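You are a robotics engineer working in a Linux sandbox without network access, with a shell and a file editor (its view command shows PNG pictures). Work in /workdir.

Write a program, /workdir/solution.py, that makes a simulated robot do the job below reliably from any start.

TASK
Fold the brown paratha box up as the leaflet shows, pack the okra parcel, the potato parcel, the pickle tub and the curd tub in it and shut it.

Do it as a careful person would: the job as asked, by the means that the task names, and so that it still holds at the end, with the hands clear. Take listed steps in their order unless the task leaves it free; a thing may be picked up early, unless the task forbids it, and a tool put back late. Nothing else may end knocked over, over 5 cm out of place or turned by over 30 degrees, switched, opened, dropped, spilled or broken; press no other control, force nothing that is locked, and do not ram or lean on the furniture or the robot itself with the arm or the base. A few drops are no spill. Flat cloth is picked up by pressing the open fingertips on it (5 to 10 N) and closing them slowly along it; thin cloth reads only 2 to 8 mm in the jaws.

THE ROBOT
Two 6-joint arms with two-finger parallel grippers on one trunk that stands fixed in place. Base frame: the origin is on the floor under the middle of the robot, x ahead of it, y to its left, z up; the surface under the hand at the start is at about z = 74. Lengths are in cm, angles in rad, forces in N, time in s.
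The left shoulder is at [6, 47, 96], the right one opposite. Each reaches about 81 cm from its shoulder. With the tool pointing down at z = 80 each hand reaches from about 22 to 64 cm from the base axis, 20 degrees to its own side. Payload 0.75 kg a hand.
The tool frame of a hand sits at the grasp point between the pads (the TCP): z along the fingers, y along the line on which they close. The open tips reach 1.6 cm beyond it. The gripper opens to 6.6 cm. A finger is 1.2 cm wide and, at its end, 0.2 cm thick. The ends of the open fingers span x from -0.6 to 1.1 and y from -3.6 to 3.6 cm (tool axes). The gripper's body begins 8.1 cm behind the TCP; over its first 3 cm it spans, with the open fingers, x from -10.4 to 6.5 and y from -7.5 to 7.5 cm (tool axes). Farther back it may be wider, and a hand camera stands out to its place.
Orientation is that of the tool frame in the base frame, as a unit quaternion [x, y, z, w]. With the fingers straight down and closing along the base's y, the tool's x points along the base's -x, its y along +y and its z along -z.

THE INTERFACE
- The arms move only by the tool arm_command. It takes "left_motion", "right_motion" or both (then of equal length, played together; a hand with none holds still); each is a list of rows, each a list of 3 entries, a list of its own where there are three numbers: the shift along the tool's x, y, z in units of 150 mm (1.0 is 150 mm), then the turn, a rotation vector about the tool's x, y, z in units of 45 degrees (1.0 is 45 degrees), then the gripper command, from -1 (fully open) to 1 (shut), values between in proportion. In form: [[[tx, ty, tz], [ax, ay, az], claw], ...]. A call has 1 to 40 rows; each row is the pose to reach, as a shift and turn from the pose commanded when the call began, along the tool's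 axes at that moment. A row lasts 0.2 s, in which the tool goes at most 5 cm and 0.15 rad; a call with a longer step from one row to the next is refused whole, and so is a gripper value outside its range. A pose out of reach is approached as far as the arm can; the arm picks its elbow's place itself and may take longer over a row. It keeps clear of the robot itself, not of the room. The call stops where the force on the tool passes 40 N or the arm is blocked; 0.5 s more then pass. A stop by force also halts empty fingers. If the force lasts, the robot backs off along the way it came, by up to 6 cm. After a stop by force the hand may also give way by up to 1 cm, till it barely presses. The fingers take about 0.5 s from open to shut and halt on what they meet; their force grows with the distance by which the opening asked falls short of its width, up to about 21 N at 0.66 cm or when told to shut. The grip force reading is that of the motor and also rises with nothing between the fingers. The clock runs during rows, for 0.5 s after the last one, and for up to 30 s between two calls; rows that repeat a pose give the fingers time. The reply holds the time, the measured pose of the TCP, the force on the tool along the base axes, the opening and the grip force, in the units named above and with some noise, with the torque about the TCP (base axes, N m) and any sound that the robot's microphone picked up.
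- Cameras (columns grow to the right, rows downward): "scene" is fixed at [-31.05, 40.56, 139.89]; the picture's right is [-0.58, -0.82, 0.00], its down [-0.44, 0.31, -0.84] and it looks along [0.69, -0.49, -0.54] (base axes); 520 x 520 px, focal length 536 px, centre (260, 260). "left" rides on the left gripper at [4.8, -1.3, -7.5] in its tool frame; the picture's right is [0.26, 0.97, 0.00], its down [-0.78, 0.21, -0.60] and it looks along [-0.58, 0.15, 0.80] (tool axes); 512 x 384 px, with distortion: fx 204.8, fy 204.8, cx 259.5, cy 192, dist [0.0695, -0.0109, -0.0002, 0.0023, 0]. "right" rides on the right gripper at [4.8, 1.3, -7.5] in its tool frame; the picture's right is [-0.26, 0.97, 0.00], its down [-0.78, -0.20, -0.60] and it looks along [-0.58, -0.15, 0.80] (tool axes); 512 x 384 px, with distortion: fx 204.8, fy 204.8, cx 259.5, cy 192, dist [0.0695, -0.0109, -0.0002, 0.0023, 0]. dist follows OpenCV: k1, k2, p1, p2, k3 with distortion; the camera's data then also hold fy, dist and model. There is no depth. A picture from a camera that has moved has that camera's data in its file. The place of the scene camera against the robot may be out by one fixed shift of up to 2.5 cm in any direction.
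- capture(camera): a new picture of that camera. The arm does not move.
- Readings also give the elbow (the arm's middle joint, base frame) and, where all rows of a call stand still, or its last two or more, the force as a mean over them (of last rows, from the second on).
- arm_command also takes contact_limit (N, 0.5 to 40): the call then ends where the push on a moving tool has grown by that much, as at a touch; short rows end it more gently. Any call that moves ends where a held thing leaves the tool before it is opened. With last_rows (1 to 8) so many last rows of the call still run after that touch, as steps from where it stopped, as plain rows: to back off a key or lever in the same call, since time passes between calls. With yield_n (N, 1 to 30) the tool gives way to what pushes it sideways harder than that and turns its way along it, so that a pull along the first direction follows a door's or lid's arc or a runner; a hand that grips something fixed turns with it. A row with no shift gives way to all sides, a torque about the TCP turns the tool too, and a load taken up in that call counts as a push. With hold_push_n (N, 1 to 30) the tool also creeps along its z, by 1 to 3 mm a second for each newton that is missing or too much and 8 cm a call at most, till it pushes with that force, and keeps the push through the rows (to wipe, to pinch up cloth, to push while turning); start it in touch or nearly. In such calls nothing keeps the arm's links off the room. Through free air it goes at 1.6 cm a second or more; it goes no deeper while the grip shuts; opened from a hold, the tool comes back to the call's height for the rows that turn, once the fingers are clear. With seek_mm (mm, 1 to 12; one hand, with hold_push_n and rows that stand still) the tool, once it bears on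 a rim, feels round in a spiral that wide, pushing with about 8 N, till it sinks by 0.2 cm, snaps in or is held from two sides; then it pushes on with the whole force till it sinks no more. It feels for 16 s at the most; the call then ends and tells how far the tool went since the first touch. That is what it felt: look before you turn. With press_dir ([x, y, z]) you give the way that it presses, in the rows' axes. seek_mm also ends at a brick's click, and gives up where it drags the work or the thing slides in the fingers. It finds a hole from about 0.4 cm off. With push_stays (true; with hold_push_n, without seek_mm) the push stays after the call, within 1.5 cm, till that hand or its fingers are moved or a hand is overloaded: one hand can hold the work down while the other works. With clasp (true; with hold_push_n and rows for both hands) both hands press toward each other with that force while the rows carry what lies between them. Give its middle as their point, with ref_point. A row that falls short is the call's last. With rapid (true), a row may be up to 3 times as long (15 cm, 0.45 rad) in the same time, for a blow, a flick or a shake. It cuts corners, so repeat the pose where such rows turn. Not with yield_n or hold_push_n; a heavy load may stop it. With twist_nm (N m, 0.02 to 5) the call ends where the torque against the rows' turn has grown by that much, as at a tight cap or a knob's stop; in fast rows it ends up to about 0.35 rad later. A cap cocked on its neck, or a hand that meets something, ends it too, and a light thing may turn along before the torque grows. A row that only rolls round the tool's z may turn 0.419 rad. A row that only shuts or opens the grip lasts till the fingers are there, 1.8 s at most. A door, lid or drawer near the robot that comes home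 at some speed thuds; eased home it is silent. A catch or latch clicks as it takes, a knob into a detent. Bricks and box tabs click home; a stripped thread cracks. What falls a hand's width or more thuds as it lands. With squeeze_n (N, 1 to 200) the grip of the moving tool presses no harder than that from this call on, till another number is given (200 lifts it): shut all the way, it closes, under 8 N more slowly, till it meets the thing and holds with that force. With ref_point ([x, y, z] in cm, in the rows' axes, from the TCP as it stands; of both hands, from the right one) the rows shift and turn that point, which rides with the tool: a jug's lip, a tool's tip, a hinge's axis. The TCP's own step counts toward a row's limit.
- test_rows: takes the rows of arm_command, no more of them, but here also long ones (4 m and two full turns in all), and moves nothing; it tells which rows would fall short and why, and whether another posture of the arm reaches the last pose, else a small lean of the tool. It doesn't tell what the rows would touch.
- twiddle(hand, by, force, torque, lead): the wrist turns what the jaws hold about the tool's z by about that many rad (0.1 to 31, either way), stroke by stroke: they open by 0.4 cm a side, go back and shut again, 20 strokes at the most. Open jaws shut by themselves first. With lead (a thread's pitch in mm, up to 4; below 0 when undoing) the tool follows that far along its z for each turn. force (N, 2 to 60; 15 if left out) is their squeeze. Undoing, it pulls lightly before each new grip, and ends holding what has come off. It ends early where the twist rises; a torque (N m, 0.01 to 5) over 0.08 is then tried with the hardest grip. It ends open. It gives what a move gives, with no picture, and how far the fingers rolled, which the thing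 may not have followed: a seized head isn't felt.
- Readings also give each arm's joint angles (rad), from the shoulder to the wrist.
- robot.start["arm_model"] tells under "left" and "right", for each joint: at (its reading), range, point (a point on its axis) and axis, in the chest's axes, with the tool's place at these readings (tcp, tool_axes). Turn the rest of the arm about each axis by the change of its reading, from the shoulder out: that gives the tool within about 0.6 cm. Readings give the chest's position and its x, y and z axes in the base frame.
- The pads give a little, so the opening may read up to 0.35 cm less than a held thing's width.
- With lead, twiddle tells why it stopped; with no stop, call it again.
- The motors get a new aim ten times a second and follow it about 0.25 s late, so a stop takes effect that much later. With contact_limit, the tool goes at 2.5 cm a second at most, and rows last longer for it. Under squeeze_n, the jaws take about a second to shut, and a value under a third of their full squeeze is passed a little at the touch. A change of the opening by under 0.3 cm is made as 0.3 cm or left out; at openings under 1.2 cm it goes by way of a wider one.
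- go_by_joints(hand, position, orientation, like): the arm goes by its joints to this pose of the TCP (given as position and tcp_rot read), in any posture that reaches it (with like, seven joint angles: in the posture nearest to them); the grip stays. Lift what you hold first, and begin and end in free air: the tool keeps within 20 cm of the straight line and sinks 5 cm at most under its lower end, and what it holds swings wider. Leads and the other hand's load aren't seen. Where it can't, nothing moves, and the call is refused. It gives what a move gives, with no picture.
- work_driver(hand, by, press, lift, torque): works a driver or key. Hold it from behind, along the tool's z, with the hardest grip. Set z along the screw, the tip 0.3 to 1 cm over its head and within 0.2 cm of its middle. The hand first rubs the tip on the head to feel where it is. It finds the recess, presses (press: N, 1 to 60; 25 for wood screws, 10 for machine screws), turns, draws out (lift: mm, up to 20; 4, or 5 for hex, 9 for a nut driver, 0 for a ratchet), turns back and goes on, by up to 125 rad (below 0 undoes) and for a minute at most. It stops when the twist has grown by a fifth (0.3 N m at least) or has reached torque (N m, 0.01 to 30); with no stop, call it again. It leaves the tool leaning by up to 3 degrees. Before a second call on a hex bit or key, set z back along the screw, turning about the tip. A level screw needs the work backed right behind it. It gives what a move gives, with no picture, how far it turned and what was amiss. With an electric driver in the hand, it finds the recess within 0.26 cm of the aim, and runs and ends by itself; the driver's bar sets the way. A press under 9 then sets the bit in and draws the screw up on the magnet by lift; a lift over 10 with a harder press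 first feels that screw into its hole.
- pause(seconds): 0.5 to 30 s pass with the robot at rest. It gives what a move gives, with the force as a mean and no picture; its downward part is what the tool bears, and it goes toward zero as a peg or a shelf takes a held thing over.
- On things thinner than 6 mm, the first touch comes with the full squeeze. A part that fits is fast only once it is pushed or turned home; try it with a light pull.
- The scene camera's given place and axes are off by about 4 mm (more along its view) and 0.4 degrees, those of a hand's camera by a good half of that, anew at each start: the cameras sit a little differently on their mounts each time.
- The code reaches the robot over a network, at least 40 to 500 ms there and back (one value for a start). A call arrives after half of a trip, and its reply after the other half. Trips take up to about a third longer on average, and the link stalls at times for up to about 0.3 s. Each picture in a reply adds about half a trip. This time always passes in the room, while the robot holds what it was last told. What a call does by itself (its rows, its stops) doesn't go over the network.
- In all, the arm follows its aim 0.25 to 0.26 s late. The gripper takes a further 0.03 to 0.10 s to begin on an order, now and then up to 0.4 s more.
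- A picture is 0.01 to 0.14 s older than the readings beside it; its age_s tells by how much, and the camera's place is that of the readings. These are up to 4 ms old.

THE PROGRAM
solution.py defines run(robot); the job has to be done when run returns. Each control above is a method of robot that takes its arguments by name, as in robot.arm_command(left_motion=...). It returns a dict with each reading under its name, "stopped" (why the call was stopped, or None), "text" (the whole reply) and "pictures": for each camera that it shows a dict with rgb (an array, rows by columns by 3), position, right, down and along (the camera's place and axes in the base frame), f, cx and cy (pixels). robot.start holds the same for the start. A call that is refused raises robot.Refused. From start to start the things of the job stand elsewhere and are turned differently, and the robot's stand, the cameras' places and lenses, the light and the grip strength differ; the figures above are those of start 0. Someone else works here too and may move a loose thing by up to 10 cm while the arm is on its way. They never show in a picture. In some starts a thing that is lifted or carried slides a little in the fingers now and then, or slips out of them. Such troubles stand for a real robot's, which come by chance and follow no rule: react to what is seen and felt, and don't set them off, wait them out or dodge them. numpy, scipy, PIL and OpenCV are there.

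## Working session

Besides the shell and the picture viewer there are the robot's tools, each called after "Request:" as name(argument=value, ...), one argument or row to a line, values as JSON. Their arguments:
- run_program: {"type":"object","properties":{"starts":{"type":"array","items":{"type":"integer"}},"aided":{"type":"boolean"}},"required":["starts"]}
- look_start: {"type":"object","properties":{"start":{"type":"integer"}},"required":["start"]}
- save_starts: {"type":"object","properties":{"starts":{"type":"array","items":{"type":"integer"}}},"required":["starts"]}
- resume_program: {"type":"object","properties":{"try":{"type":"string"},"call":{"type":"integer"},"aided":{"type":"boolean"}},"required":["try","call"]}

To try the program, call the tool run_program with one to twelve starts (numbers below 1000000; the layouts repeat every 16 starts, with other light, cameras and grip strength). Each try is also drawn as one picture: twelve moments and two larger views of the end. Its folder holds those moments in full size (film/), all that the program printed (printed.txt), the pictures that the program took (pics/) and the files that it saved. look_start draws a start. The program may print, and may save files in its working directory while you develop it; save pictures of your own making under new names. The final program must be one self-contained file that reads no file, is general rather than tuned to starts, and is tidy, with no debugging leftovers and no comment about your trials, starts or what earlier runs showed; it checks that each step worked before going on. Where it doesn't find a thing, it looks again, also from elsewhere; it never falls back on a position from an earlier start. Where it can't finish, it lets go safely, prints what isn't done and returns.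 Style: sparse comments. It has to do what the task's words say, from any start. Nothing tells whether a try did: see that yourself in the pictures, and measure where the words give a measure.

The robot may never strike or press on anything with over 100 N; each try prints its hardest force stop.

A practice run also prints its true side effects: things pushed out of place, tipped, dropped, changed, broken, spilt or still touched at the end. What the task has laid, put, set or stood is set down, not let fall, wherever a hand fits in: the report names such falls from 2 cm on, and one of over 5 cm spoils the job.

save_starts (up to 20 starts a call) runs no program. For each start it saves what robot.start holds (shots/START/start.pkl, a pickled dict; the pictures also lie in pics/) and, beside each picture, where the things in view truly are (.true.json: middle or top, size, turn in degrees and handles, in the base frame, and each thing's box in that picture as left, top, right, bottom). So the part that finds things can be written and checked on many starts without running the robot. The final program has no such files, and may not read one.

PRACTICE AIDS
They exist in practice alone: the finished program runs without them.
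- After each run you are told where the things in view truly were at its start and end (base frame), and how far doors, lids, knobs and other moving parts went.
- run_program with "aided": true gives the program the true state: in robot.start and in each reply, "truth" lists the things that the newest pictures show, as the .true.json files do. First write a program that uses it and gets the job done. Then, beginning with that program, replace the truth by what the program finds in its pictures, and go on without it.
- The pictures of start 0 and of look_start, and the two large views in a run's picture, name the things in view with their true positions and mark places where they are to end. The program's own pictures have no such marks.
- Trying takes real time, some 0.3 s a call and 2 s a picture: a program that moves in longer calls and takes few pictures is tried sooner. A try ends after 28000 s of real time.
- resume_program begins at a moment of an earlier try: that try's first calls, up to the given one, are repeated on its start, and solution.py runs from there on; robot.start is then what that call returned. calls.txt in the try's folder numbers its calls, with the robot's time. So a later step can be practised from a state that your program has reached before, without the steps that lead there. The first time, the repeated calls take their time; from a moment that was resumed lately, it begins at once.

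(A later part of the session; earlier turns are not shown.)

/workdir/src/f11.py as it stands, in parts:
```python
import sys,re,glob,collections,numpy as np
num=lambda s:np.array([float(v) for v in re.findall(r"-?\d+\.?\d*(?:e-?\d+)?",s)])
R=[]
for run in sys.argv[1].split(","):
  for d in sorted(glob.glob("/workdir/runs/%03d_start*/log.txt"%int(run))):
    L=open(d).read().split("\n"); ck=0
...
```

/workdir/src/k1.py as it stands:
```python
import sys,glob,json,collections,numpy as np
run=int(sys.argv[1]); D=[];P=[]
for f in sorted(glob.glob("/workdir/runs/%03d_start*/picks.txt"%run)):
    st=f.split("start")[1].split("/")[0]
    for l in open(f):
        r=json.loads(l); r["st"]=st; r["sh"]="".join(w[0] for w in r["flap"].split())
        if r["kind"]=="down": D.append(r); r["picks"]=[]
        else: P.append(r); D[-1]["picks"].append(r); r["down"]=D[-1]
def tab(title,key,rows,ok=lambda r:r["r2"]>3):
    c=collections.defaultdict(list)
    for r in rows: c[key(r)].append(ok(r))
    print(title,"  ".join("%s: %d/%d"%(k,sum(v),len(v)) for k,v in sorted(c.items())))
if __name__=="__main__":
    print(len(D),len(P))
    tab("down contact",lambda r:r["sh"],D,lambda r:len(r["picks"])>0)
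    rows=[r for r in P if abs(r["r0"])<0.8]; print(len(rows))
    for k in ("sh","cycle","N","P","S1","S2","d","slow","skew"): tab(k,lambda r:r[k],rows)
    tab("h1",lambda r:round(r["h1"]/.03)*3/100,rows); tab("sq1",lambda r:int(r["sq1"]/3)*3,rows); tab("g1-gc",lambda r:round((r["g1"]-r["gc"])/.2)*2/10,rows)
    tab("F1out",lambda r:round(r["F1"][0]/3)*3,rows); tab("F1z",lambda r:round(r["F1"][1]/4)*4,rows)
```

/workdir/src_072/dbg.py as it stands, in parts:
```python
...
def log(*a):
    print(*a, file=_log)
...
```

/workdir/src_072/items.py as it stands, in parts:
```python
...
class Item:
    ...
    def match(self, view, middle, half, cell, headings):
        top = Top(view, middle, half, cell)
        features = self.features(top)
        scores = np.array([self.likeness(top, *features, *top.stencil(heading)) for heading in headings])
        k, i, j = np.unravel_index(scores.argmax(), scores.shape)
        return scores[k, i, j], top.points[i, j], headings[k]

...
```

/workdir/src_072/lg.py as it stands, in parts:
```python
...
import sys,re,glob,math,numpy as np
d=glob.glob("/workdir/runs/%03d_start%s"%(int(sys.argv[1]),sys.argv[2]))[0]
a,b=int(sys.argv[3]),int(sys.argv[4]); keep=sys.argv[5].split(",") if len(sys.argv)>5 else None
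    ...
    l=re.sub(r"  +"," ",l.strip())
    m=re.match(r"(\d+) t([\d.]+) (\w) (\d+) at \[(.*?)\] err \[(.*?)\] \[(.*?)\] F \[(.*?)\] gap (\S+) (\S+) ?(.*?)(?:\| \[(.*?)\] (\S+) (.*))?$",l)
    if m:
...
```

```bash
cd /workdir/src; cat > k2.py <<'EOF'
from k1 import *
n=0
for d in D:
    if d["st"] in sys.argv[2].split(",") and d["sh"] in sys.argv[3].split(","):
        print(d["st"],d["call"],d["sh"],"skew",d["skew"],"L0",d["L0"],"g0 %.2f g %.2f sq %.1f"%(d["g0"],d["g"],d["sq"]),"x %.2f"%(d["tips"][0][0]-d["out"]),"F",np.round(d["F"]),"a",d["angle"],d["trace"])
        for r in d["picks"][:int(sys.argv[4])]:
            print("   N%d P%d S%d/%g d%.1f sl%d"%(r["N"],r["P"],r["S1"],r["S2"],r["d"],r["slow"]),"r %.1f %.1f %.1f"%(r["r0"],r["r1"],r["r2"]),"g %.2f %.2f/%.1f %.2f/%.1f"%(r["go"],r["g1"],r["sq1"],r["g2"],r["sq2"]),"h %.2f %.2f %.2f"%(r["h0"],r["h1"],r["h2"]),"x1 %.2f"%r["x1"],"F",np.round(r["F1"]),np.round(r["F2"]),"in %.2f %.2f"%(r["xi"],r["hi"]))
EOF
python3 k2.py 73 5,11 rs,rlw 3 | cut -c1-190 | head -64
```

```text
11 54 rs skew 0 L0 -1.5 g0 6.56 g 6.51 sq 5.2 x 0.47 F [ 4. 20.] a 0.0 [[-0.151, 0.122], [-0.159, 0.067], [-0.16, 0.067], [-0.157, 0.026], [-0.145, 0.012]]
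   N7 P0 S16/4.5 d-0.7 sl1 r 0.0 0.0 0.0 g 6.48 5.70/0.0 5.67/0.0 h 0.02 0.03 0.77 x1 0.19 F [3. 2.] [3. 8.] in 0.53 0.03
   N20 P4 S10/10 d-0.7 sl1 r 0.1 0.0 0.1 g 6.48 5.94/5.4 5.45/0.0 h 0.03 0.02 0.76 x1 0.92 F [ 8. 22.] [ 8. 25.] in 1.03 0.00
   N7 P4 S6/10 d-0.4 sl0 r 0.1 -0.0 0.5 g 6.59 5.75/0.7 5.70/0.1 h 0.04 0.00 0.75 x1 -0.42 F [4. 4.] [3. 4.] in -0.12 0.02
11 83 rlw skew -10 L0 -2.25 g0 6.51 g 6.10 sq 5.9 x 0.65 F [ 6. 22.] a 0.1 [[-0.079, 0.201], [-0.068, 0.165]]
   N13 P0 S10/7 d-0.7 sl1 r 0.1 0.1 0.2 g 6.45 5.45/2.5 5.13/0.0 h 0.02 -0.02 0.69 x1 1.14 F [10. 31.] [ 8. 20.] in 1.14 0.06
   N13 P4 S6/4.5 d-0.1 sl1 r 0.3 0.3 0.3 g 6.59 6.05/5.0 5.45/0.1 h 0.01 -0.03 0.66 x1 1.32 F [12. 26.] [ 8. 12.] in 0.65 0.07
   N7 P0 S6/7 d-0.7 sl1 r 0.3 0.3 0.1 g 6.48 6.21/4.3 5.29/0.0 h -0.00 -0.01 0.64 x1 1.29 F [10. 25.] [4. 4.] in 0.68 0.07
11 153 rs skew -10 L0 -2.0 g0 6.48 g 6.18 sq 6.1 x 0.51 F [ 6. 30.] a 0.1 [[-0.104, 0.167], [-0.103, 0.123], [-0.098, 0.096]]
   N13 P8 S16/4.5 d-0.7 sl0 r 0.1 0.1 0.1 g 6.43 5.64/5.7 5.27/0.1 h 0.01 -0.03 0.57 x1 0.57 F [15. 30.] [5. 9.] in -0.02 0.03
   N13 P0 S16/7 d-0.4 sl0 r 0.1 0.0 0.0 g 6.40 5.51/3.0 5.27/0.0 h -0.00 -0.01 0.66 x1 0.61 F [ 6. 29.] [ 6. 22.] in 0.75 0.01
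   N13 P4 S10/10 d-0.4 sl0 r 0.0 0.0 0.0 g 6.56 6.24/9.6 5.32/0.1 h -0.01 0.00 0.70 x1 1.24 F [17. 32.] [ 9. 18.] in 0.68 0.04
11 224 rlw skew -20 L0 -2.0 g0 6.56 g 6.51 sq 5.3 x 0.60 F [ 9. 21.] a 0.2 [[-0.097, 0.125], [-0.102, 0.129], [-0.094, 0.036]]
   N20 P8 S16/7 d-0.1 sl0 r 0.3 0.3 0.3 g 6.51 5.67/0.0 5.56/0.0 h -0.01 0.00 0.61 x1 0.22 F [14. 24.] [ 8. 16.] in 0.23 0.00
   N20 P4 S10/7 d-0.7 sl1 r 0.4 0.4 0.4 g 6.48 5.89/5.0 5.48/0.1 h 0.00 -0.02 0.67 x1 0.60 F [12. 28.] [ 9. 21.] in 0.61 0.01
   N7 P4 S6/4.5 d-0.7 sl1 r 0.4 0.4 0.4 g 6.56 6.48/4.7 5.67/0.0 h -0.00 -0.00 0.76 x1 0.69 F [13. 15.] [4. 1.] in -0.13 0.19
11 290 rs skew 0 L0 -2.0 g0 6.51 g 5.97 sq 6.1 x 0.51 F [ 6. 20.] a 0.1 [[-0.137, 0.139], [-0.137, 0.075], [-0.127, 0.069]]
   N13 P8 S6/10 d-0.1 sl1 r 0.1 0.1 7.5 g 6.45 5.99/4.9 5.35/4.1 h 0.02 0.01 0.65 x1 0.69 F [11. 18.] [ 8. 13.] in 0.02 -0.00
   N13 P8 S10/7 d-0.7 sl0 r 0.5 0.5 0.0 g 6.48 5.86/6.3 5.02/0.0 h 0.03 -0.00 0.66 x1 0.95 F [15. 24.] [5. 8.] in -0.01 0.03
   N13 P0 S10/10 d-0.1 sl1 r 0.0 0.0 0.0 g 6.43 5.16/0.4 5.13/0.1 h 0.01 0.03 0.65 x1 0.21 F [ 1. 21.] [ 2. 16.] in 0.50 0.01
11 333 rlw skew 20 L0 -1.75 g0 6.51 g 6.43 sq 6.0 x 0.67 F [ 4. 19.] a 0.4 [[-0.029, 0.228], [-0.028, 0.168], [-0.039, 0.156], [-0.026, 0.086]]
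   N7 P8 S10/4.5 d-0.7 sl1 r 0.4 0.3 0.2 g 6.45 5.59/0.0 5.59/0.0 h 0.03 0.14 0.83 x1 -0.44 F [4. 2.] [2. 1.] in -0.26 0.31
   N13 P0 S10/4.5 d-0.7 sl1 r 0.2 0.2 0.2 g 6.45 5.67/2.3 5.48/0.1 h 0.00 -0.01 0.69 x1 0.70 F [ 5. 22.] [ 4. 16.] in 0.83 0.05
   N7 P8 S16/7 d-0.1 sl1 r 0.3 0.2 0.2 g 6.59 5.64/0.3 5.64/0.0 h -0.01 0.10 0.77 x1 -0.35 F [2. 2.] [2. 3.] in -0.33 0.26
11 366 rs skew 0 L0 -1.25 g0 6.51 g 5.78 sq 6.2 x -0.01 F [ 1. 14.] a 0.0 [[-0.161, 0.121], [-0.162, 0.042], [-0.161, 0.039], [-0.186, -0.035], [-0.186, -0.035], [-0.15, -0.051]]
   N20 P0 S10/4.5 d-0.4 sl1 r 0.1 0.2 8.2 g 6.10 5.29/5.5 5.29/5.7 h 0.04 0.03 0.76 x1 0.04 F [ 3. 25.] [ 3. 22.] in 0.53 -0.03
   N7 P8 S16/10 d-0.4 sl1 r 0.6 0.0 0.0 g 6.24 4.97/0.1 4.97/0.1 h 0.04 0.02 0.68 x1 -1.74 F [3. 3.] [3. 1.] in -0.96 0.02
   N20 P8 S10/4.5 d-0.7 sl0 r 0.1 0.0 0.1 g 6.05 5.56/8.8 4.89/0.0 h 0.00 0.03 0.70 x1 -0.47 F [ 7. 27.] [ 8. 23.] in -0.27 -0.02
11 397 rlw skew -10 L0 -2.0 g0 6.43 g 5.94 sq 5.0 x 0.35 F [ 1. 18.] a 0.3 [[-0.117, 0.13], [-0.113, 0.06], [-0.107, 0.054]]
   N13 P0 S6/7 d-0.4 sl0 r 0.3 0.3 0.3 g 6.45 5.78/5.5 5.08/0.1 h 0.02 0.01 0.66 x1 0.87 F [ 8. 23.] [ 2. 13.] in 0.70 0.03
   N7 P8 S10/4.5 d-0.1 sl1 r 0.4 0.3 0.3 g 6.59 5.18/0.2 5.18/0.0 h 0.00 0.18 0.93 x1 -0.83 F [2. 2.] [3. 1.] in -0.39 0.43
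   N13 P0 S10/7 d-0.1 sl1 r 0.3 0.3 0.3 g 6.45 5.08/0.1 5.10/0.1 h 0.02 0.02 0.67 x1 0.16 F [ 4. 17.] [ 2. 12.] in 0.66 0.05
5 54 rs skew 10 L0 -2.25 g0 6.53 g 5.81 sq 4.2 x 0.55 F [ 6. 19.] a 0.0 [[-0.182, 0.144], [-0.169, 0.112]]
   N20 P8 S10/7 d-0.1 sl1 r 0.1 0.0 0.1 g 6.11 5.15/2.9 4.88/0.1 h -0.02 -0.01 0.59 x1 0.58 F [12. 24.] [11. 21.] in 0.68 -0.06
   N13 P0 S10/10 d-0.4 sl1 r 0.1 0.0 0.0 g 6.20 5.18/7.7 4.88/0.1 h -0.02 -0.01 0.63 x1 1.02 F [ 7. 26.] [ 7. 19.] in 1.10 -0.03
   N7 P4 S6/7 d-0.7 sl1 r 0.0 0.0 -0.0 g 6.24 5.61/4.8 5.02/0.1 h 0.01 -0.02 0.65 x1 0.97 F [14. 18.] [5. 2.] in 0.25 0.02
5 86 rlw skew 0 L0 -1.75 g0 6.57 g 5.74 sq 5.8 x -0.03 F [ 5. 19.] a 0.3 [[-0.135, 0.139], [-0.137, 0.083], [-0.137, 0.083], [-0.116, 0.06]]
   N13 P0 S6/7 d-0.4 sl1 r 0.4 0.4 8.9 g 6.07 5.61/3.9 5.35/4.8 h 0.01 -0.01 0.72 x1 0.19 F [ 4. 22.] [ 5. 20.] in 0.37 0.05
   N7 P4 S6/10 d-0.4 sl0 r 0.6 0.6 9.4 g 6.20 5.25/3.8 5.12/6.0 h 0.01 0.01 0.71 x1 -0.18 F [ 8. 16.] [ 9. 12.] in 0.27 0.06
   N13 P4 S10/4.5 d-0.7 sl1 r 0.5 0.5 0.5 g 6.14 5.12/5.0 4.85/0.1 h 0.02 0.03 0.65 x1 -0.15 F [ 8. 21.] [ 9. 19.] in 0.49 0.02
5 119 rs skew 0 L0 -2.25 g0 6.53 g 5.84 sq 3.4 x 0.13 F [ 7. 24.] a 0.2 [[-0.2, 0.059], [-0.188, 0.007]]
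   N13 P8 S6/4.5 d-0.1 sl1 r 0.2 0.2 7.2 g 6.20 5.61/4.9 5.35/4.4 h 0.02 0.01 0.69 x1 0.07 F [12. 20.] [ 9. 15.] in 0.08 0.03
   N13 P0 S10/4.5 d-0.4 sl0 r 0.7 0.0 0.0 g 5.64 5.21/3.1 4.92/0.1 h 0.37 0.02 0.68 x1 0.21 F [ 4. 15.] [4. 9.] in 0.69 0.01
   N7 P4 S6/7 d-0.4 sl0 r 0.0 0.0 0.0 g 6.27 5.08/0.0 5.08/0.1 h 0.02 0.24 1.12 x1 -0.64 F [3. 2.] [3. 1.] in -0.11 0.55
5 166 rlw skew 10 L0 -2.25 g0 6.47 g 6.07 sq 4.1 x 0.27 F [ 5. 20.] a 0.1 [[-0.098, 0.114], [-0.091, 0.067]]
   N7 P8 S16/4.5 d-0.7 sl0 r 0.2 0.1 0.1 g 6.44 5.45/0.5 5.45/0.1 h 0.01 0.07 0.75 x1 -0.75 F [5. 2.] [5. 2.] in -0.53 0.22
   N7 P4 S10/7 d-0.4 sl1 r 0.1 0.1 0.1 g 6.50 5.38/2.1 5.31/0.0 h 0.01 0.01 0.63 x1 0.07 F [ 8. 11.] [5. 3.] in 0.15 0.08
   N20 P4 S16/7 d-0.7 sl1 r 0.2 0.0 0.2 g 6.44 5.51/6.9 5.12/0.0 h -0.01 -0.05 0.62 x1 0.51 F [14. 34.] [13. 28.] in 0.79 -0.00
5 200 rs skew 0 L0 -1.25 g0 6.50 g 5.84 sq 6.5 x -0.04 F [ 5. 20.] a 0.4 [[-0.186, 0.083], [-0.191, 0.087], [-0.195, 0.03], [-0.192, 0.025], [-0.195, -0.01], [-0.166, -0.018]]
   N20 P8 S16/7 d-0.7 sl1 r 0.4 0.5 8.8 g 6.11 5.28/8.0 5.28/7.9 h 0.01 -0.01 0.74 x1 0.02 F [16. 28.] [16. 27.] in 0.47 -0.05
   N7 P8 S6/4.5 d-0.1 sl1 r 0.8 0.8 0.8 g 6.24 5.02/0.0 5.02/0.0 h 0.05 0.74 1.38 x1 -1.46 F [6. 2.] [4. 1.] in -0.55 0.82
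   N20 P8 S16/4.5 d-0.4 sl0 r 0.0 0.1 0.1 g 6.17 5.08/0.2 5.08/0.0 h 0.03 0.03 0.71 x1 -0.34 F [10. 14.] [ 9. 12.] in 0.45 0.00
5 244 rlw skew 10 L0 -2.25 g0 6.47 g 6.07 sq 4.1 x 0.57 F [ 9. 22.] a 0.1 [[-0.108, 0.155], [-0.095, 0.125]]
   N7 P8 S16/10 d-0.1 sl0 r 0.1 0.1 0.3 g 6.44 5.31/1.2 5.28/0.0 h 0.03 0.04 0.65 x1 -0.23 F [6. 5.] [6. 3.] in -0.28 0.13
   N7 P4 S6/4.5 d-0.1 sl1 r 0.3 0.3 0.3 g 6.50 5.48/0.2 5.15/0.0 h 0.01 0.03 0.63 x1 0.25 F [6. 8.] [5. 5.] in 0.31 0.08
   N7 P0 S16/10 d-0.1 sl0 r 0.3 0.2 0.2 g 6.50 5.25/0.5 5.18/0.0 h 0.04 -0.00 0.65 x1 0.47 F [ 9. 16.] [ 6. 10.] in 0.72 0.04
5 277 rs skew -10 L0 -1.75 g0 6.44 g 5.74 sq 3.7 x -0.08 F [ 6. 21.] a 0.1 [[-0.229, 0.004], [-0.226, -0.039], [-0.225, -0.038], [-0.218, -0.074]]
   N20 P8 S6/4.5 d-0.7 sl0 r 0.3 0.3 8.3 g 6.04 5.25/5.0 5.21/3.8 h 0.02 -0.01 0.72 x1 -0.20 F [15. 30.] [14. 26.] in 0.37 -0.07
   N13 P8 S16/4.5 d-0.7 sl1 r 0.8 0.7 1.1 g 5.18 4.92/1.1 4.88/0.2 h 0.49 0.06 0.77 x1 -0.70 F [5. 4.] [5. 2.] in -0.16 0.14
   N20 P0 S16/10 d-0.4 sl0 r 0.2 0.0 0.0 g 6.07 4.98/0.3 4.88/0.0 h 0.03 0.00 0.71 x1 -0.11 F [ 7. 20.] [ 5. 18.] in 0.75 -0.04
5 313 rlw skew 0 L0 -1.75 g0 6.53 g 5.78 sq 13.3 x -0.01 F [ 5. 19.] a 0.6 [[-0.157, 0.092], [-0.158, 0.034], [-0.165, 0.02], [-0.136, 0.01]]
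   N7 P4 S6/10 d-0.7 sl0 r 0.6 0.6 9.4 g 6.11 5.18/4.3 5.12/1.8 h 0.04 0.01 0.71 x1 -0.07 F [ 9. 14.] [9. 9.] in 0.35 0.04
   N7 P4 S10/4.5 d-0.7 sl1 r 0.5 0.5 0.5 g 6.20 5.12/3.9 4.95/0.1 h 0.04 0.02 0.71 x1 -0.07 F [11. 15.] [8. 9.] in 0.52 0.06
   N20 P4 S10/10 d-0.1 sl1 r 0.5 0.5 0.5 g 6.20 5.12/0.1 5.12/0.0 h 0.02 0.02 0.67 x1 -0.22 F [ 7. 26.] [ 8. 23.] in 0.41 -0.00
```

```bash
cd /workdir/src; cat > k3.py <<'EOF'
from k1 import *
rows=[r for r in P if r["cycle"]==0]
for k in ("sh","N","P","S1","S2","d","slow","skew"): tab(k,lambda r:r[k],rows)
tab("h1",lambda r:round(r["h1"]/.02)*2/100,rows); tab("sq1",lambda r:int(r["sq1"]/2)*2,rows); tab("g1-gc",lambda r:round((r["g1"]-r["gc"])/.2)*2/10,rows)
tab("g0-gc",lambda r:round((r["down"]["g0"]-r["gc"])/.2)*2/10,rows)
tab("steps",lambda r:len(r["down"]["trace"])-1,rows)
tab("F1out",lambda r:round(r["F1"][0]/3)*3,rows); tab("F1z",lambda r:round(r["F1"][1]/4)*4,rows)
print("not rs/rlw")
rows=[r for r in rows if r["sh"] not in("rs","rlw")]
for k in ("N","P","S1","S2","d","slow","skew"): tab(k,lambda r:r[k],rows)
for r in rows:
    if r["r2"]<3: d=r["down"]; print(r["st"],r["sh"],"g0 %.2f g %.2f/%.1f x %.2f st %d"%(d["g0"],d["g"],d["sq"],d["tips"][0][0]-d["out"],len(d["trace"])-1),"   N%d P%d S%d/%g d%.1f sl%d"%(r["N"],r["P"],r["S1"],r["S2"],r["d"],r["slow"]),"r %.1f %.1f %.1f"%(r["r0"],r["r1"],r["r2"]),"g %.2f %.2f/%.1f %.2f/%.1f"%(r["go"],r["g1"],r["sq1"],r["g2"],r["sq2"]),"h %.2f %.2f %.2f"%(r["h0"],r["h1"],r["h2"]),"x1 %.2f"%r["x1"],"F",np.round(r["F1"]),np.round(r["F2"]),"in %.2f %.2f"%(r["xi"],r["hi"]))
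print("no contact")
for d in D:
    if not d["picks"]: print(d["st"],d["sh"],d["skew"],"g0 %.2f g %.2f/%.1f x %.2f h %.2f in %.2f %.2f st %d"%(d["g0"],d["g"],d["sq"],d["tips"][0][0]-d["out"],d["tips"][0][1]-min(t[0] for t in d["trace"]),*d["tips"][1],len(d["trace"])-1),np.round(d["F"]),d["angle"])
EOF
python3 k3.py 73 | cut -c1-200
```

```text
sh iw: 15/16  lf: 7/11  llw: 13/16  ls: 22/30  rlw: 5/13  rs: 6/10
N 7: 15/28  13: 23/34  20: 30/34
P 0: 23/34  4: 14/20  8: 31/42
S1 6: 28/37  10: 15/24  16: 25/35
S2 4.5: 26/37  7: 18/31  10: 24/28
d -0.7: 17/30  -0.4: 26/32  -0.1: 25/34
slow 0: 27/45  1: 41/51
skew -20: 2/4  -10: 14/23  0: 24/28  10: 19/28  20: 9/13
h1 -0.04: 0/1  -0.02: 1/5  0.0: 20/26  0.02: 31/39  0.04: 12/16  0.06: 4/5  0.08: 0/2  0.12: 0/1  0.14: 0/1
sq1 0: 5/22  2: 14/22  4: 27/30  6: 11/11  8: 3/3  10: 2/2  12: 4/4  14: 1/1  16: 1/1
g1-gc -0.8: 13/30  -0.6: 27/35  -0.4: 8/8  -0.2: 14/16  0.0: 6/6  0.4: 0/1
g0-gc 0.0: 0/4  0.2: 1/2  0.4: 13/21  0.6: 24/28  0.8: 21/23  1.0: 8/15  1.2: 1/3
steps 1: 21/35  2: 21/27  3: 13/17  4: 5/7  5: 8/8  6: 0/1  7: 0/1
F1out 0: 0/3  3: 9/16  6: 16/27  9: 25/28  12: 12/14  15: 6/8
F1z 0: 1/8  4: 10/18  8: 13/17  12: 20/22  16: 15/15  20: 4/5  24: 2/5  28: 2/3  32: 1/3
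not rs/rlw
N 7: 13/21  13: 20/27  20: 24/25
P 0: 18/24  4: 12/17  8: 27/32
S1 6: 21/27  10: 12/17  16: 24/29
S2 4.5: 23/29  7: 15/23  10: 19/21
d -0.7: 14/20  -0.4: 20/25  -0.1: 23/28
slow 0: 22/33  1: 35/40
skew -20: 2/3  -10: 11/17  0: 17/19  10: 18/22  20: 9/12
14 ls g0 6.53 g 5.54/4.9 x -0.23 st 1    N7 P0 S10/4.5 d-0.7 sl0 r 0.1 -0.0 0.3 g 5.96 4.74/0.9 4.69/0.0 h 0.02 0.04 0.63 x1 -0.80 F [5. 1.] [ 5. -0.] in 0.06 -0.00
14 lf g0 6.49 g 5.36/4.2 x 0.12 st 1    N13 P0 S16/7 d-0.1 sl1 r 0.1 0.1 0.1 g 5.66 4.65/0.6 4.53/0.2 h -0.03 -0.02 0.64 x1 0.19 F [ 5. 10.] [6. 6.] in 0.75 0.05
14 ls g0 6.44 g 5.75/3.7 x 0.14 st 1    N13 P0 S16/10 d-0.7 sl0 r 0.1 0.0 0.2 g 6.07 5.06/2.7 4.88/0.0 h -0.02 0.02 0.64 x1 0.32 F [5. 8.] [5. 8.] in 0.81 0.02
15 ls g0 6.47 g 5.94/6.0 x 0.09 st 3    N7 P8 S10/4.5 d-0.4 sl0 r 0.1 -0.0 0.7 g 6.47 5.38/2.1 5.02/0.1 h 0.02 0.01 0.65 x1 -0.42 F [7. 5.] [6. 8.] in -0.22 -0.08
15 lf g0 6.45 g 6.00/3.4 x -0.05 st 6    N7 P4 S10/10 d-0.4 sl1 r 0.8 1.1 1.4 g 6.50 5.45/1.3 5.14/0.0 h 0.03 0.03 0.80 x1 -0.78 F [ 3. -1.] [ 1. -3.] in -0.20 0.04
15 llw g0 6.43 g 5.41/4.5 x -0.11 st 2    N13 P8 S16/7 d-0.4 sl1 r 0.5 0.5 0.6 g 5.76 4.62/0.0 4.61/0.1 h -0.02 0.00 0.50 x1 -1.04 F [ 1. 18.] [ 1. 21.] in -0.35 -0.11
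15 ls g0 6.47 g 5.81/6.8 x -0.08 st 7    N7 P0 S10/4.5 d-0.1 sl0 r 0.3 1.4 0.4 g 6.17 5.17/2.6 5.10/0.0 h 0.00 0.11 0.79 x1 -0.24 F [2. 2.] [2. 3.] in 0.45 -0.00
2 lf g0 6.48 g 5.37/4.2 x 0.02 st 1    N13 P4 S6/7 d-0.7 sl1 r 0.1 0.1 0.2 g 5.73 4.78/3.3 4.59/0.0 h 0.00 0.06 0.61 x1 0.14 F [10. 10.] [ 8. 10.] in 0.52 0.10
20 llw g0 6.44 g 5.36/2.9 x -0.22 st 1    N7 P8 S6/7 d-0.1 sl1 r 0.7 0.7 0.8 g 5.73 4.69/0.1 4.67/0.1 h 0.01 -0.01 0.49 x1 -1.21 F [ 3. 10.] [ 3. 10.] in -0.49 -0.06
4 llw g0 6.52 g 5.98/3.7 x 0.23 st 1    N7 P0 S16/4.5 d-0.7 sl0 r 0.1 0.1 0.1 g 6.37 5.33/0.4 5.26/0.0 h 0.02 0.03 0.75 x1 0.15 F [4. 5.] [7. 3.] in 0.54 0.07
4 ls g0 6.44 g 5.40/5.5 x -0.17 st 1    N7 P4 S10/4.5 d-0.4 sl0 r 0.2 0.0 0.0 g 5.80 4.86/2.4 4.50/0.0 h 0.02 0.07 0.61 x1 -0.55 F [6. 5.] [6. 5.] in 0.13 0.01
6 ls g0 6.55 g 5.38/3.7 x -0.22 st 2    N7 P8 S6/4.5 d-0.1 sl0 r 0.2 0.0 0.0 g 5.80 4.62/1.0 4.54/0.0 h -0.00 0.02 0.52 x1 -2.24 F [7. 4.] [8. 4.] in -1.28 -0.15
6 lf g0 6.50 g 5.32/2.7 x -0.03 st 1    N13 P0 S6/7 d-0.4 sl0 r 0.2 0.0 0.2 g 5.68 4.51/0.2 4.51/0.8 h -0.02 0.02 0.57 x1 -0.49 F [-0. -0.] [-0.  4.] in 0.40 -0.05
9 ls g0 6.47 g 5.54/3.6 x -0.20 st 3    N13 P4 S16/7 d-0.7 sl0 r 0.1 0.0 0.0 g 5.90 4.81/2.1 4.71/0.0 h 0.01 0.02 0.58 x1 -0.54 F [7. 8.] [ 4. 10.] in -0.03 -0.07
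9 iw g0 6.42 g 5.85/4.7 x 0.10 st 4    N20 P4 S6/7 d-0.1 sl0 r -0.1 -0.1 -0.2 g 6.21 6.21/0.0 5.85/5.0 h 0.02 0.02 -0.00 x1 0.27 F [6. 3.] [5. 4.] in -0.11 -0.11
9 ls g0 6.45 g 5.38/3.4 x -0.15 st 2    N13 P8 S6/7 d-0.7 sl0 r 0.2 0.2 0.0 g 5.72 5.28/4.5 4.55/0.1 h 0.03 0.03 0.54 x1 -0.21 F [11.  9.] [5. 8.] in -0.36 -0.05
no contact
10 ls 0 g0 6.53 g 5.28/0.5 x -0.59 h 0.07 in -0.67 0.06 st 5 [ 2. -0.] 0.1
12 ls 10 g0 6.51 g 5.24/2.0 x 0.08 h 0.02 in 0.03 -0.02 st 1 [4. 5.] 0.2
12 iw 10 g0 6.58 g 5.36/4.8 x -0.47 h 0.03 in -0.51 -0.20 st 1 [11.  6.] 0.1
12 iw 10 g0 6.51 g 5.38/3.2 x -0.28 h 0.04 in -0.34 -0.17 st 3 [4. 2.] 0.2
12 iw 10 g0 6.53 g 5.45/5.7 x -0.10 h 0.03 in -0.24 -0.20 st 4 [7. 6.] 0.4
14 rlw -20 g0 6.60 g 5.43/0.2 x -0.05 h 0.07 in -0.96 0.13 st 1 [1. 2.] 0.0
14 lf 0 g0 6.49 g 5.36/2.3 x 0.10 h 0.02 in -0.77 0.01 st 2 [5. 6.] 0.1
14 llw -10 g0 6.51 g 5.34/1.9 x -0.33 h 0.02 in -1.15 0.00 st 1 [6. 2.] 0.1
14 ls 10 g0 6.46 g 5.29/1.0 x -0.57 h 0.04 in -0.66 0.06 st 2 [3. 0.] 0.1
14 llw -20 g0 6.51 g 5.36/1.4 x -0.34 h 0.08 in -1.18 0.05 st 3 [3. 0.] 0.9
14 lf 10 g0 6.49 g 5.24/0.2 x -0.70 h 0.04 in -1.45 0.14 st 3 [ 2. -2.] 0.2
15 lf 10 g0 6.54 g 5.43/2.5 x 0.08 h 0.04 in -0.86 -0.05 st 1 [6. 6.] 0.1
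15 ls 10 g0 6.54 g 5.35/1.7 x -0.25 h 0.01 in -0.41 -0.06 st 2 [4. 1.] 0.2
15 lf 10 g0 6.53 g 5.28/1.8 x -0.45 h 0.04 in -1.24 -0.04 st 4 [2. 1.] 0.6
15 llw 20 g0 6.49 g 5.29/0.1 x -0.62 h 0.03 in -1.39 -0.02 st 4 [2. 3.] 0.3
20 lf 0 g0 6.49 g 5.22/0.4 x 0.03 h 0.05 in -0.70 -0.02 st 1 [6. 7.] 0.0
20 iw -10 g0 6.51 g 5.36/5.4 x -0.21 h 0.05 in -0.25 -0.14 st 1 [7. 8.] -0.1
20 iw -10 g0 6.60 g 5.22/1.3 x -0.57 h 0.01 in -0.47 -0.14 st 2 [4. 2.] 0.0
3 ls 0 g0 6.52 g 5.32/1.3 x -0.60 h 0.04 in -0.73 -0.11 st 1 [4. 4.] -0.0
3 rlw 0 g0 6.55 g 5.32/0.2 x 0.01 h 0.09 in -0.79 -0.01 st 4 [2. 7.] 0.4
3 rlw 0 g0 6.55 g 5.35/0.0 x 0.06 h -0.00 in -0.76 -0.01 st 1 [5. 7.] 0.4
3 ls 10 g0 6.55 g 5.32/1.4 x -0.25 h 0.03 in -0.37 -0.06 st 1 [8. 4.] 0.2
4 lf 10 g0 6.48 g 5.26/0.0 x 0.04 h 0.06 in -0.73 0.19 st 2 [4. 5.] 0.0
4 iw -10 g0 6.55 g 5.36/4.1 x -0.36 h 0.02 in -0.40 -0.07 st 1 [10.  5.] 0.0
5 lf -10 g0 6.53 g 5.18/1.5 x 0.11 h 0.04 in -0.58 0.11 st 1 [4. 5.] 0.5
5 lf -10 g0 6.47 g 5.15/2.0 x -0.11 h 0.04 in -0.77 0.10 st 2 [1. 7.] 0.4
6 lf 0 g0 6.55 g 5.32/2.0 x -0.08 h 0.04 in -0.91 -0.01 st 1 [4. 6.] 0.1
6 iw -10 g0 6.44 g 5.77/2.3 x -0.33 h 0.06 in -0.78 -0.14 st 3 [-4.  9.] -0.0
6 ls 0 g0 6.52 g 5.29/1.5 x -0.16 h 0.02 in -0.26 -0.14 st 1 [3. 7.] 0.1
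6 lf 20 g0 6.50 g 5.29/0.3 x -0.46 h 0.06 in -1.26 0.06 st 2 [0. 0.] 0.3
6 llw 20 g0 6.50 g 5.32/2.3 x -0.25 h 0.03 in -1.04 0.00 st 1 [6. 3.] 0.4
6 ls 10 g0 6.55 g 5.40/1.4 x -0.07 h 0.03 in -0.28 -0.10 st 1 [2. 5.] 0.0
6 llw 10 g0 6.47 g 5.29/2.4 x -0.42 h 0.04 in -1.18 -0.04 st 2 [4. 1.] 0.3
9 llw -20 g0 6.53 g 5.23/0.0 x -0.47 h -0.01 in -1.18 -0.01 st 1 [2. 5.] 0.0
```

```bash
cd /workdir/src; cat > lg2.py <<'EOF'
#!/usr/bin/env python3
"""lg2.py run start from to outx outy: tips along `out` in a fixed frame, and the box"""
import sys,re,glob,math,numpy as np
d=glob.glob("/workdir/runs/%03d_start%s"%(int(sys.argv[1]),sys.argv[2]))[0]
a,b=int(sys.argv[3]),int(sys.argv[4]); o=np.array([float(sys.argv[5]),float(sys.argv[6]),0]); key=sys.argv[7]
num=lambda s:np.array([float(v) for v in re.findall(r"-?\d+\.?\d*(?:e-?\d+)?",s)])
c0=None
for l in open(d+"/log.txt"):
    l=re.sub(r"  +"," ",l.strip())
    m=re.match(r"(\d+) t([\d.]+) (\w) (\d+) at \[(.*?)\] err \[(.*?)\] \[(.*?)\] F \[(.*?)\] gap (\S+) (\S+) ?(.*?)(?:\| \[(.*?)\] (\S+) (.*))?$",l)
    if m and a<=int(m[1])<=b:
        c=num(m[12]); h=math.radians(float(m[13]))
        if c0 is None: c0=c; out=np.array([[math.cos(h),-math.sin(h),0],[math.sin(h),math.cos(h),0],[0,0,1]])@o; p0=num(m[5]); ax=np.cross(out,[0,0,1])
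        p=(num(m[5])-p0); g=float(m[9]); F=num(m[8])
        print(m[1],"n"+m[4],"hand %.2f z %.2f"%(p@out,num(m[5])[2]-74),"err %.2f %.2f lean %.1f"%(num(m[6])@out,num(m[6])[2],num(m[7])@ax),"| in %.2f out %.2f"%(p@out-g/2,p@out+g/2),"box %.1f"%((c-c0)@out),"g %.2f/%.1f"%(g,float(m[10])),"F %.0f %.0f"%(F@out,F[2]),*re.findall(r" (%s=\S+)"%key,l),m[11][:30])
EOF
chmod +x lg2.py; ./lg2.py 73 5 48 78 -1 0 rs; echo; grep -n '"down"' ../runs/073_start14/picks.txt | cut -c1-80 | head -3;  ./lg2.py 73 14 46 66 1 0 ls
```

```text
1:{"kind": "down", "call": 53, "flap": "right lid wing", "skew": -20, "L0": -2.2
2:{"kind": "down", "call": 61, "flap": "left side", "skew": -10, "L0": -2.25, "g
10:{"kind": "down", "call": 97, "flap": "lid flap", "skew": 0, "L0": -2.0, "g0":Traceback (most recent call last):
  File "/workdir/src/./lg2.py", line 12, in <module>
    c=num(m[12]); h=math.radians(float(m[13]))
  File "/workdir/src/./lg2.py", line 6, in <lambda>
    num=lambda s:np.array([float(v) for v in re.findall(r"-?\d+\.?\d*(?:e-?\d+)?",s)])
                                             ~~~~~~~~~~^^^^^^^^^^^^^^^^^^^^^^^^^^^^^
    return _compile(pattern, flags).findall(string)
           ~~~~~~~~~~~~~~~~~~~~~~~~~~~~~~~~^^^^^^^^
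TypeError: expected string or bytes-like object, got 'NoneType'
Traceback (most recent call last):
  File "/workdir/src/./lg2.py", line 12, in <module>
    c=num(m[12]); h=math.radians(float(m[13]))
  File "/workdir/src/./lg2.py", line 6, in <lambda>
    num=lambda s:np.array([float(v) for v in re.findall(r"-?\d+\.?\d*(?:e-?\d+)?",s)])
                                             ~~~~~~~~~~^^^^^^^^^^^^^^^^^^^^^^^^^^^^^
TypeError: expected string or bytes-like object, got 'NoneType'
```

```bash
cd /workdir/src; sed -n 50,54p ../runs/073_start5/log.txt | cut -c1-260; grep -c "|" ../runs/073_start*/log.txt | tr '\n' ' '
```

```text
68 t119.1 r 4 at [ 36.2  -24.49  75.44] err [-0.36 -0.12 -0.12] [-0.4  0.9  0.9] F [-13.   -3.8  29.4] gap 5.48 4.9 | [51.4, -27.5, 74.1] 7  
69 t121.3 r 8 at [ 36.7  -24.36  75.71] err [-0.08 -0.03 -0.26] [-0.2 -0.1  0.2] F [-8.2 -2.2 20.3] gap 4.88 0.0 | [51.4, -27.5, 74.1] 7  
70 t122.9 r 5 at [ 36.17 -24.46  75.51] err [-0.16 -0.05 -0.02] [-0.1  0.2  0.6] F [ 3.3  3.1 14.3] gap 6.24 0.0 | [51.8, -27.4, 74.1] 7  
71 t124.3 r 4 at [ 35.93 -24.45  75.42] err [-0.63 -0.09 -0.15] [-0.8  1.   0.9] F [-7.8 -3.5 24.2] gap 5.12 4.1 | [51.7, -27.4, 74.1] 7  
72 t126.5 r 8 at [ 36.24 -24.39  75.72] err [-0.54 -0.07 -0.25] [-0.5  0.3  0.4] F [-5.7 -3.4 17.5] gap 4.88 0.0 | [51.7, -27.4, 74.1] 7  
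../runs/073_start10/log.txt:348 ../runs/073_start11/log.txt:375 ../runs/073_start12/log.txt:359 ../runs/073_start14/log.txt:315 ../runs/073_start15/log.txt:365 ../runs/073_start2/log.txt:312 ../runs/073_start20/log.txt:247 ../runs/073_start3/log.txt:339 ../runs/073_start4/log.txt:270 ../runs/073_start5/log.txt:369 ../runs/073_start6/log.txt:323 ../runs/073_start9/log.txt:193 
```

```bash
cd /workdir/src; sed -i 's/\\\] (\\S+) (\.\*))?\$/\\] (\\S+) ?(.*))?$/' lg2.py lg.py; ./lg2.py 73 5 48 72 -1 0 rs; echo;  ./lg2.py 73 14 55 68 1 0 ls; echo; ./lg2.py 73 11 48 60 -1 0 rs
```

```text
48 n1 hand 0.00 z 1.97 err 0.02 -0.17 lean 0.1 | in -3.30 out 3.30 box 0.0 g 6.60/0.1 F -1 -2 
49 n1 hand 0.16 z 1.96 err 0.18 -0.18 lean 0.3 | in -3.14 out 3.46 box 0.0 g 6.60/0.1 F -2 -2 
50 n1 hand 0.15 z 1.99 err 0.17 -0.15 lean 0.3 | in -3.15 out 3.45 box 0.0 g 6.60/0.0 F -0 -2 
51 n2 hand 0.07 z 1.55 err 0.10 -0.01 lean -0.4 | in -3.23 out 3.37 box 0.0 g 6.60/0.0 F 0 8 
52 n2 hand 0.08 z 1.52 err 0.11 -0.05 lean -0.3 | in -3.21 out 3.36 box 0.0 g 6.57/0.1 F 2 16 
53 n1 hand 0.08 z 1.51 err 0.13 -0.07 lean -0.2 | in -3.19 out 3.34 box 0.0 g 6.53/0.1 F -1 16 
54 n4 hand 0.40 z 1.44 err 0.68 -0.14 lean 0.7 | in -2.51 out 3.30 box 0.1 g 5.81/4.2 F 6 19 
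55 n4 hand 0.79 z 1.50 err 0.11 -0.03 lean 0.2 | in -2.27 out 3.84 box 0.3 g 6.11/0.1 F -7 18 
56 n4 hand 0.75 z 1.42 err 0.31 -0.17 lean 0.8 | in -1.82 out 3.33 box 0.3 g 5.15/2.9 F 12 24 
57 n8 hand 0.41 z 1.71 err 0.19 -0.26 lean 0.2 | in -2.03 out 2.85 box 0.3 g 4.88/0.1 F 11 21 
58 n5 hand 0.87 z 1.51 err 0.18 -0.02 lean 0.0 | in -2.23 out 3.97 box -0.1 g 6.20/0.0 F -3 14 
59 n4 hand 1.19 z 1.42 err 0.75 -0.15 lean 1.0 | in -1.40 out 3.78 box 0.1 g 5.18/7.7 F 7 26 
60 n8 hand 0.82 z 1.74 err 0.60 -0.23 lean 0.3 | in -1.62 out 3.26 box 0.1 g 4.88/0.1 F 7 19 
61 n5 hand 1.06 z 1.52 err 0.38 -0.01 lean 0.3 | in -2.06 out 4.18 box -0.5 g 6.24/1.5 F -0 12 
62 n4 hand 0.94 z 1.45 err 0.48 -0.11 lean 0.7 | in -1.87 out 3.74 box -0.5 g 5.61/4.8 F 14 18 
63 n8 hand 0.06 z 1.78 err -0.16 -0.19 lean -0.1 | in -2.45 out 2.57 box -0.8 g 5.02/0.1 F 5 2 
64 n5 hand 0.49 z 1.53 err -0.19 -0.01 lean 0.1 | in -2.60 out 3.57 box -1.2 g 6.17/0.0 F -4 6 
65 n4 hand 0.54 z 1.45 err 0.10 -0.11 lean 0.4 | in -1.97 out 3.05 box -1.2 g 5.02/2.5 F 8 12 
66 n8 hand 0.13 z 1.78 err -0.09 -0.19 lean -0.5 | in -2.33 out 2.59 box -1.3 g 4.92/0.0 F 4 1 
67 n5 hand 0.58 z 1.55 err -0.11 0.02 lean -0.4 | in -2.49 out 3.65 box -1.6 g 6.14/0.1 F -7 22 
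68 n4 hand 0.82 z 1.44 err 0.37 -0.12 lean 1.0 | in -1.92 out 3.56 box -1.6 g 5.48/4.9 F 13 29 
69 n8 hand 0.30 z 1.71 err 0.08 -0.26 lean -0.1 | in -2.14 out 2.74 box -1.6 g 4.88/0.0 F 8 20 
70 n5 hand 0.84 z 1.51 err 0.17 -0.02 lean 0.2 | in -2.28 out 3.96 box -2.0 g 6.24/0.0 F -4 14 
71 n4 hand 1.08 z 1.42 err 0.64 -0.15 lean 1.1 | in -1.48 out 3.64 box -1.9 g 5.12/4.1 F 8 24 
72 n8 hand 0.76 z 1.72 err 0.54 -0.25 lean 0.4 | in -1.68 out 3.20 box -1.9 g 4.88/0.0 F 6 18 

55 n12 hand 0.00 z 16.46 err -0.02 0.78 lean 0.4 | in -3.27 out 3.27 box 0.0 g 6.53/0.1 F -3 1 
57 n5 hand 1.56 z 2.24 err -0.02 -0.04 lean -0.0 | in -1.70 out 4.83 box 0.0 g 6.53/0.1 F -2 2 
58 n2 hand 1.57 z 1.58 err -0.04 -0.13 lean -0.1 | in -1.68 out 4.81 box 0.0 g 6.49/0.1 F -6 7 
59 n2 hand 1.57 z 1.56 err -0.02 -0.15 lean -0.1 | in -1.68 out 4.81 box 0.0 g 6.49/0.0 F -2 13 
60 n1 hand 1.53 z 1.57 err -0.06 -0.16 lean -0.2 | in -1.74 out 4.79 box 0.0 g 6.53/0.0 F 4 8 
61 n4 hand 1.36 z 1.53 err 0.01 -0.19 lean 0.3 | in -1.41 out 4.13 box -0.2 g 5.54/4.9 F 7 6 
62 n4 hand 1.27 z 1.60 err -0.37 -0.08 lean -0.3 | in -1.71 out 4.25 box -0.4 g 5.96/0.0 F -6 6 
63 n4 hand 1.22 z 1.56 err -0.19 -0.14 lean 0.1 | in -1.15 out 3.59 box -0.7 g 4.74/0.9 F 5 1 
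64 n2 hand 0.81 z 1.85 err -0.36 -0.25 lean -0.9 | in -1.54 out 3.15 box -0.8 g 4.69/0.0 F 5 -0 
65 n5 hand 0.99 z 1.60 err -0.65 -0.08 lean -1.0 | in -1.94 out 3.93 box -1.1 g 5.87/0.0 F -10 23 
66 n4 hand 1.02 z 1.54 err -0.38 -0.19 lean -0.0 | in -1.43 out 3.47 box -1.1 g 4.90/4.0 F 13 12 
67 n2 hand 0.35 z 1.78 err -0.80 -0.32 lean -1.1 | in -1.95 out 2.65 box -1.4 g 4.60/0.1 F 9 15 
68 n5 hand 1.20 z 1.63 err -0.44 -0.05 lean -0.6 | in -1.75 out 4.16 box -1.7 g 5.91/0.1 F -8 7 

48 n2 hand 0.00 z 1.53 err 0.02 -0.04 lean 0.2 | in -3.29 out 3.29 box 0.0 g 6.59/0.1 F 1 16 
49 n2 hand 0.00 z 1.53 err 0.02 -0.04 lean 0.1 | in -3.29 out 3.29 box 0.0 g 6.59/0.1 F 1 23 
50 n1 hand -0.01 z 1.50 err 0.03 -0.09 lean 0.3 | in -3.29 out 3.27 box 0.0 g 6.56/0.0 F 2 20 
51 n1 hand 0.00 z 1.50 err 0.05 -0.10 lean -0.0 | in -3.29 out 3.30 box 0.0 g 6.59/0.1 F 2 19 
52 n1 hand -0.01 z 1.48 err 0.03 -0.14 lean 0.1 | in -3.29 out 3.27 box 0.0 g 6.56/0.0 F 1 20 
53 n1 hand -0.06 z 1.48 err 0.01 -0.15 lean 0.1 | in -3.34 out 3.22 box 0.0 g 6.56/0.2 F 2 20 
54 n4 hand -0.05 z 1.48 err 0.24 -0.15 lean 0.4 | in -3.31 out 3.20 box 0.1 g 6.51/5.2 F 4 20 
55 n4 hand -0.19 z 1.55 err -0.22 -0.03 lean -0.1 | in -3.43 out 3.05 box 0.1 g 6.48/0.1 F -3 8 
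56 n4 hand 0.10 z 1.52 err 0.10 -0.07 lean 0.1 | in -2.75 out 2.95 box 0.1 g 5.70/0.0 F 3 2 
57 n8 hand -0.15 z 1.86 err 0.09 -0.20 lean -0.2 | in -2.99 out 2.68 box 0.1 g 5.67/0.0 F 3 8 
58 n5 hand 0.44 z 1.54 err 0.41 -0.04 lean 0.4 | in -2.80 out 3.68 box 0.1 g 6.48/0.0 F -1 24 
59 n4 hand 0.69 z 1.48 err 0.69 -0.12 lean 0.8 | in -2.28 out 3.66 box 0.1 g 5.94/5.4 F 8 22 
60 n8 hand 0.22 z 1.84 err 0.46 -0.21 lean 0.3 | in -2.51 out 2.94 box 0.1 g 5.45/0.0 F 8 25 
```

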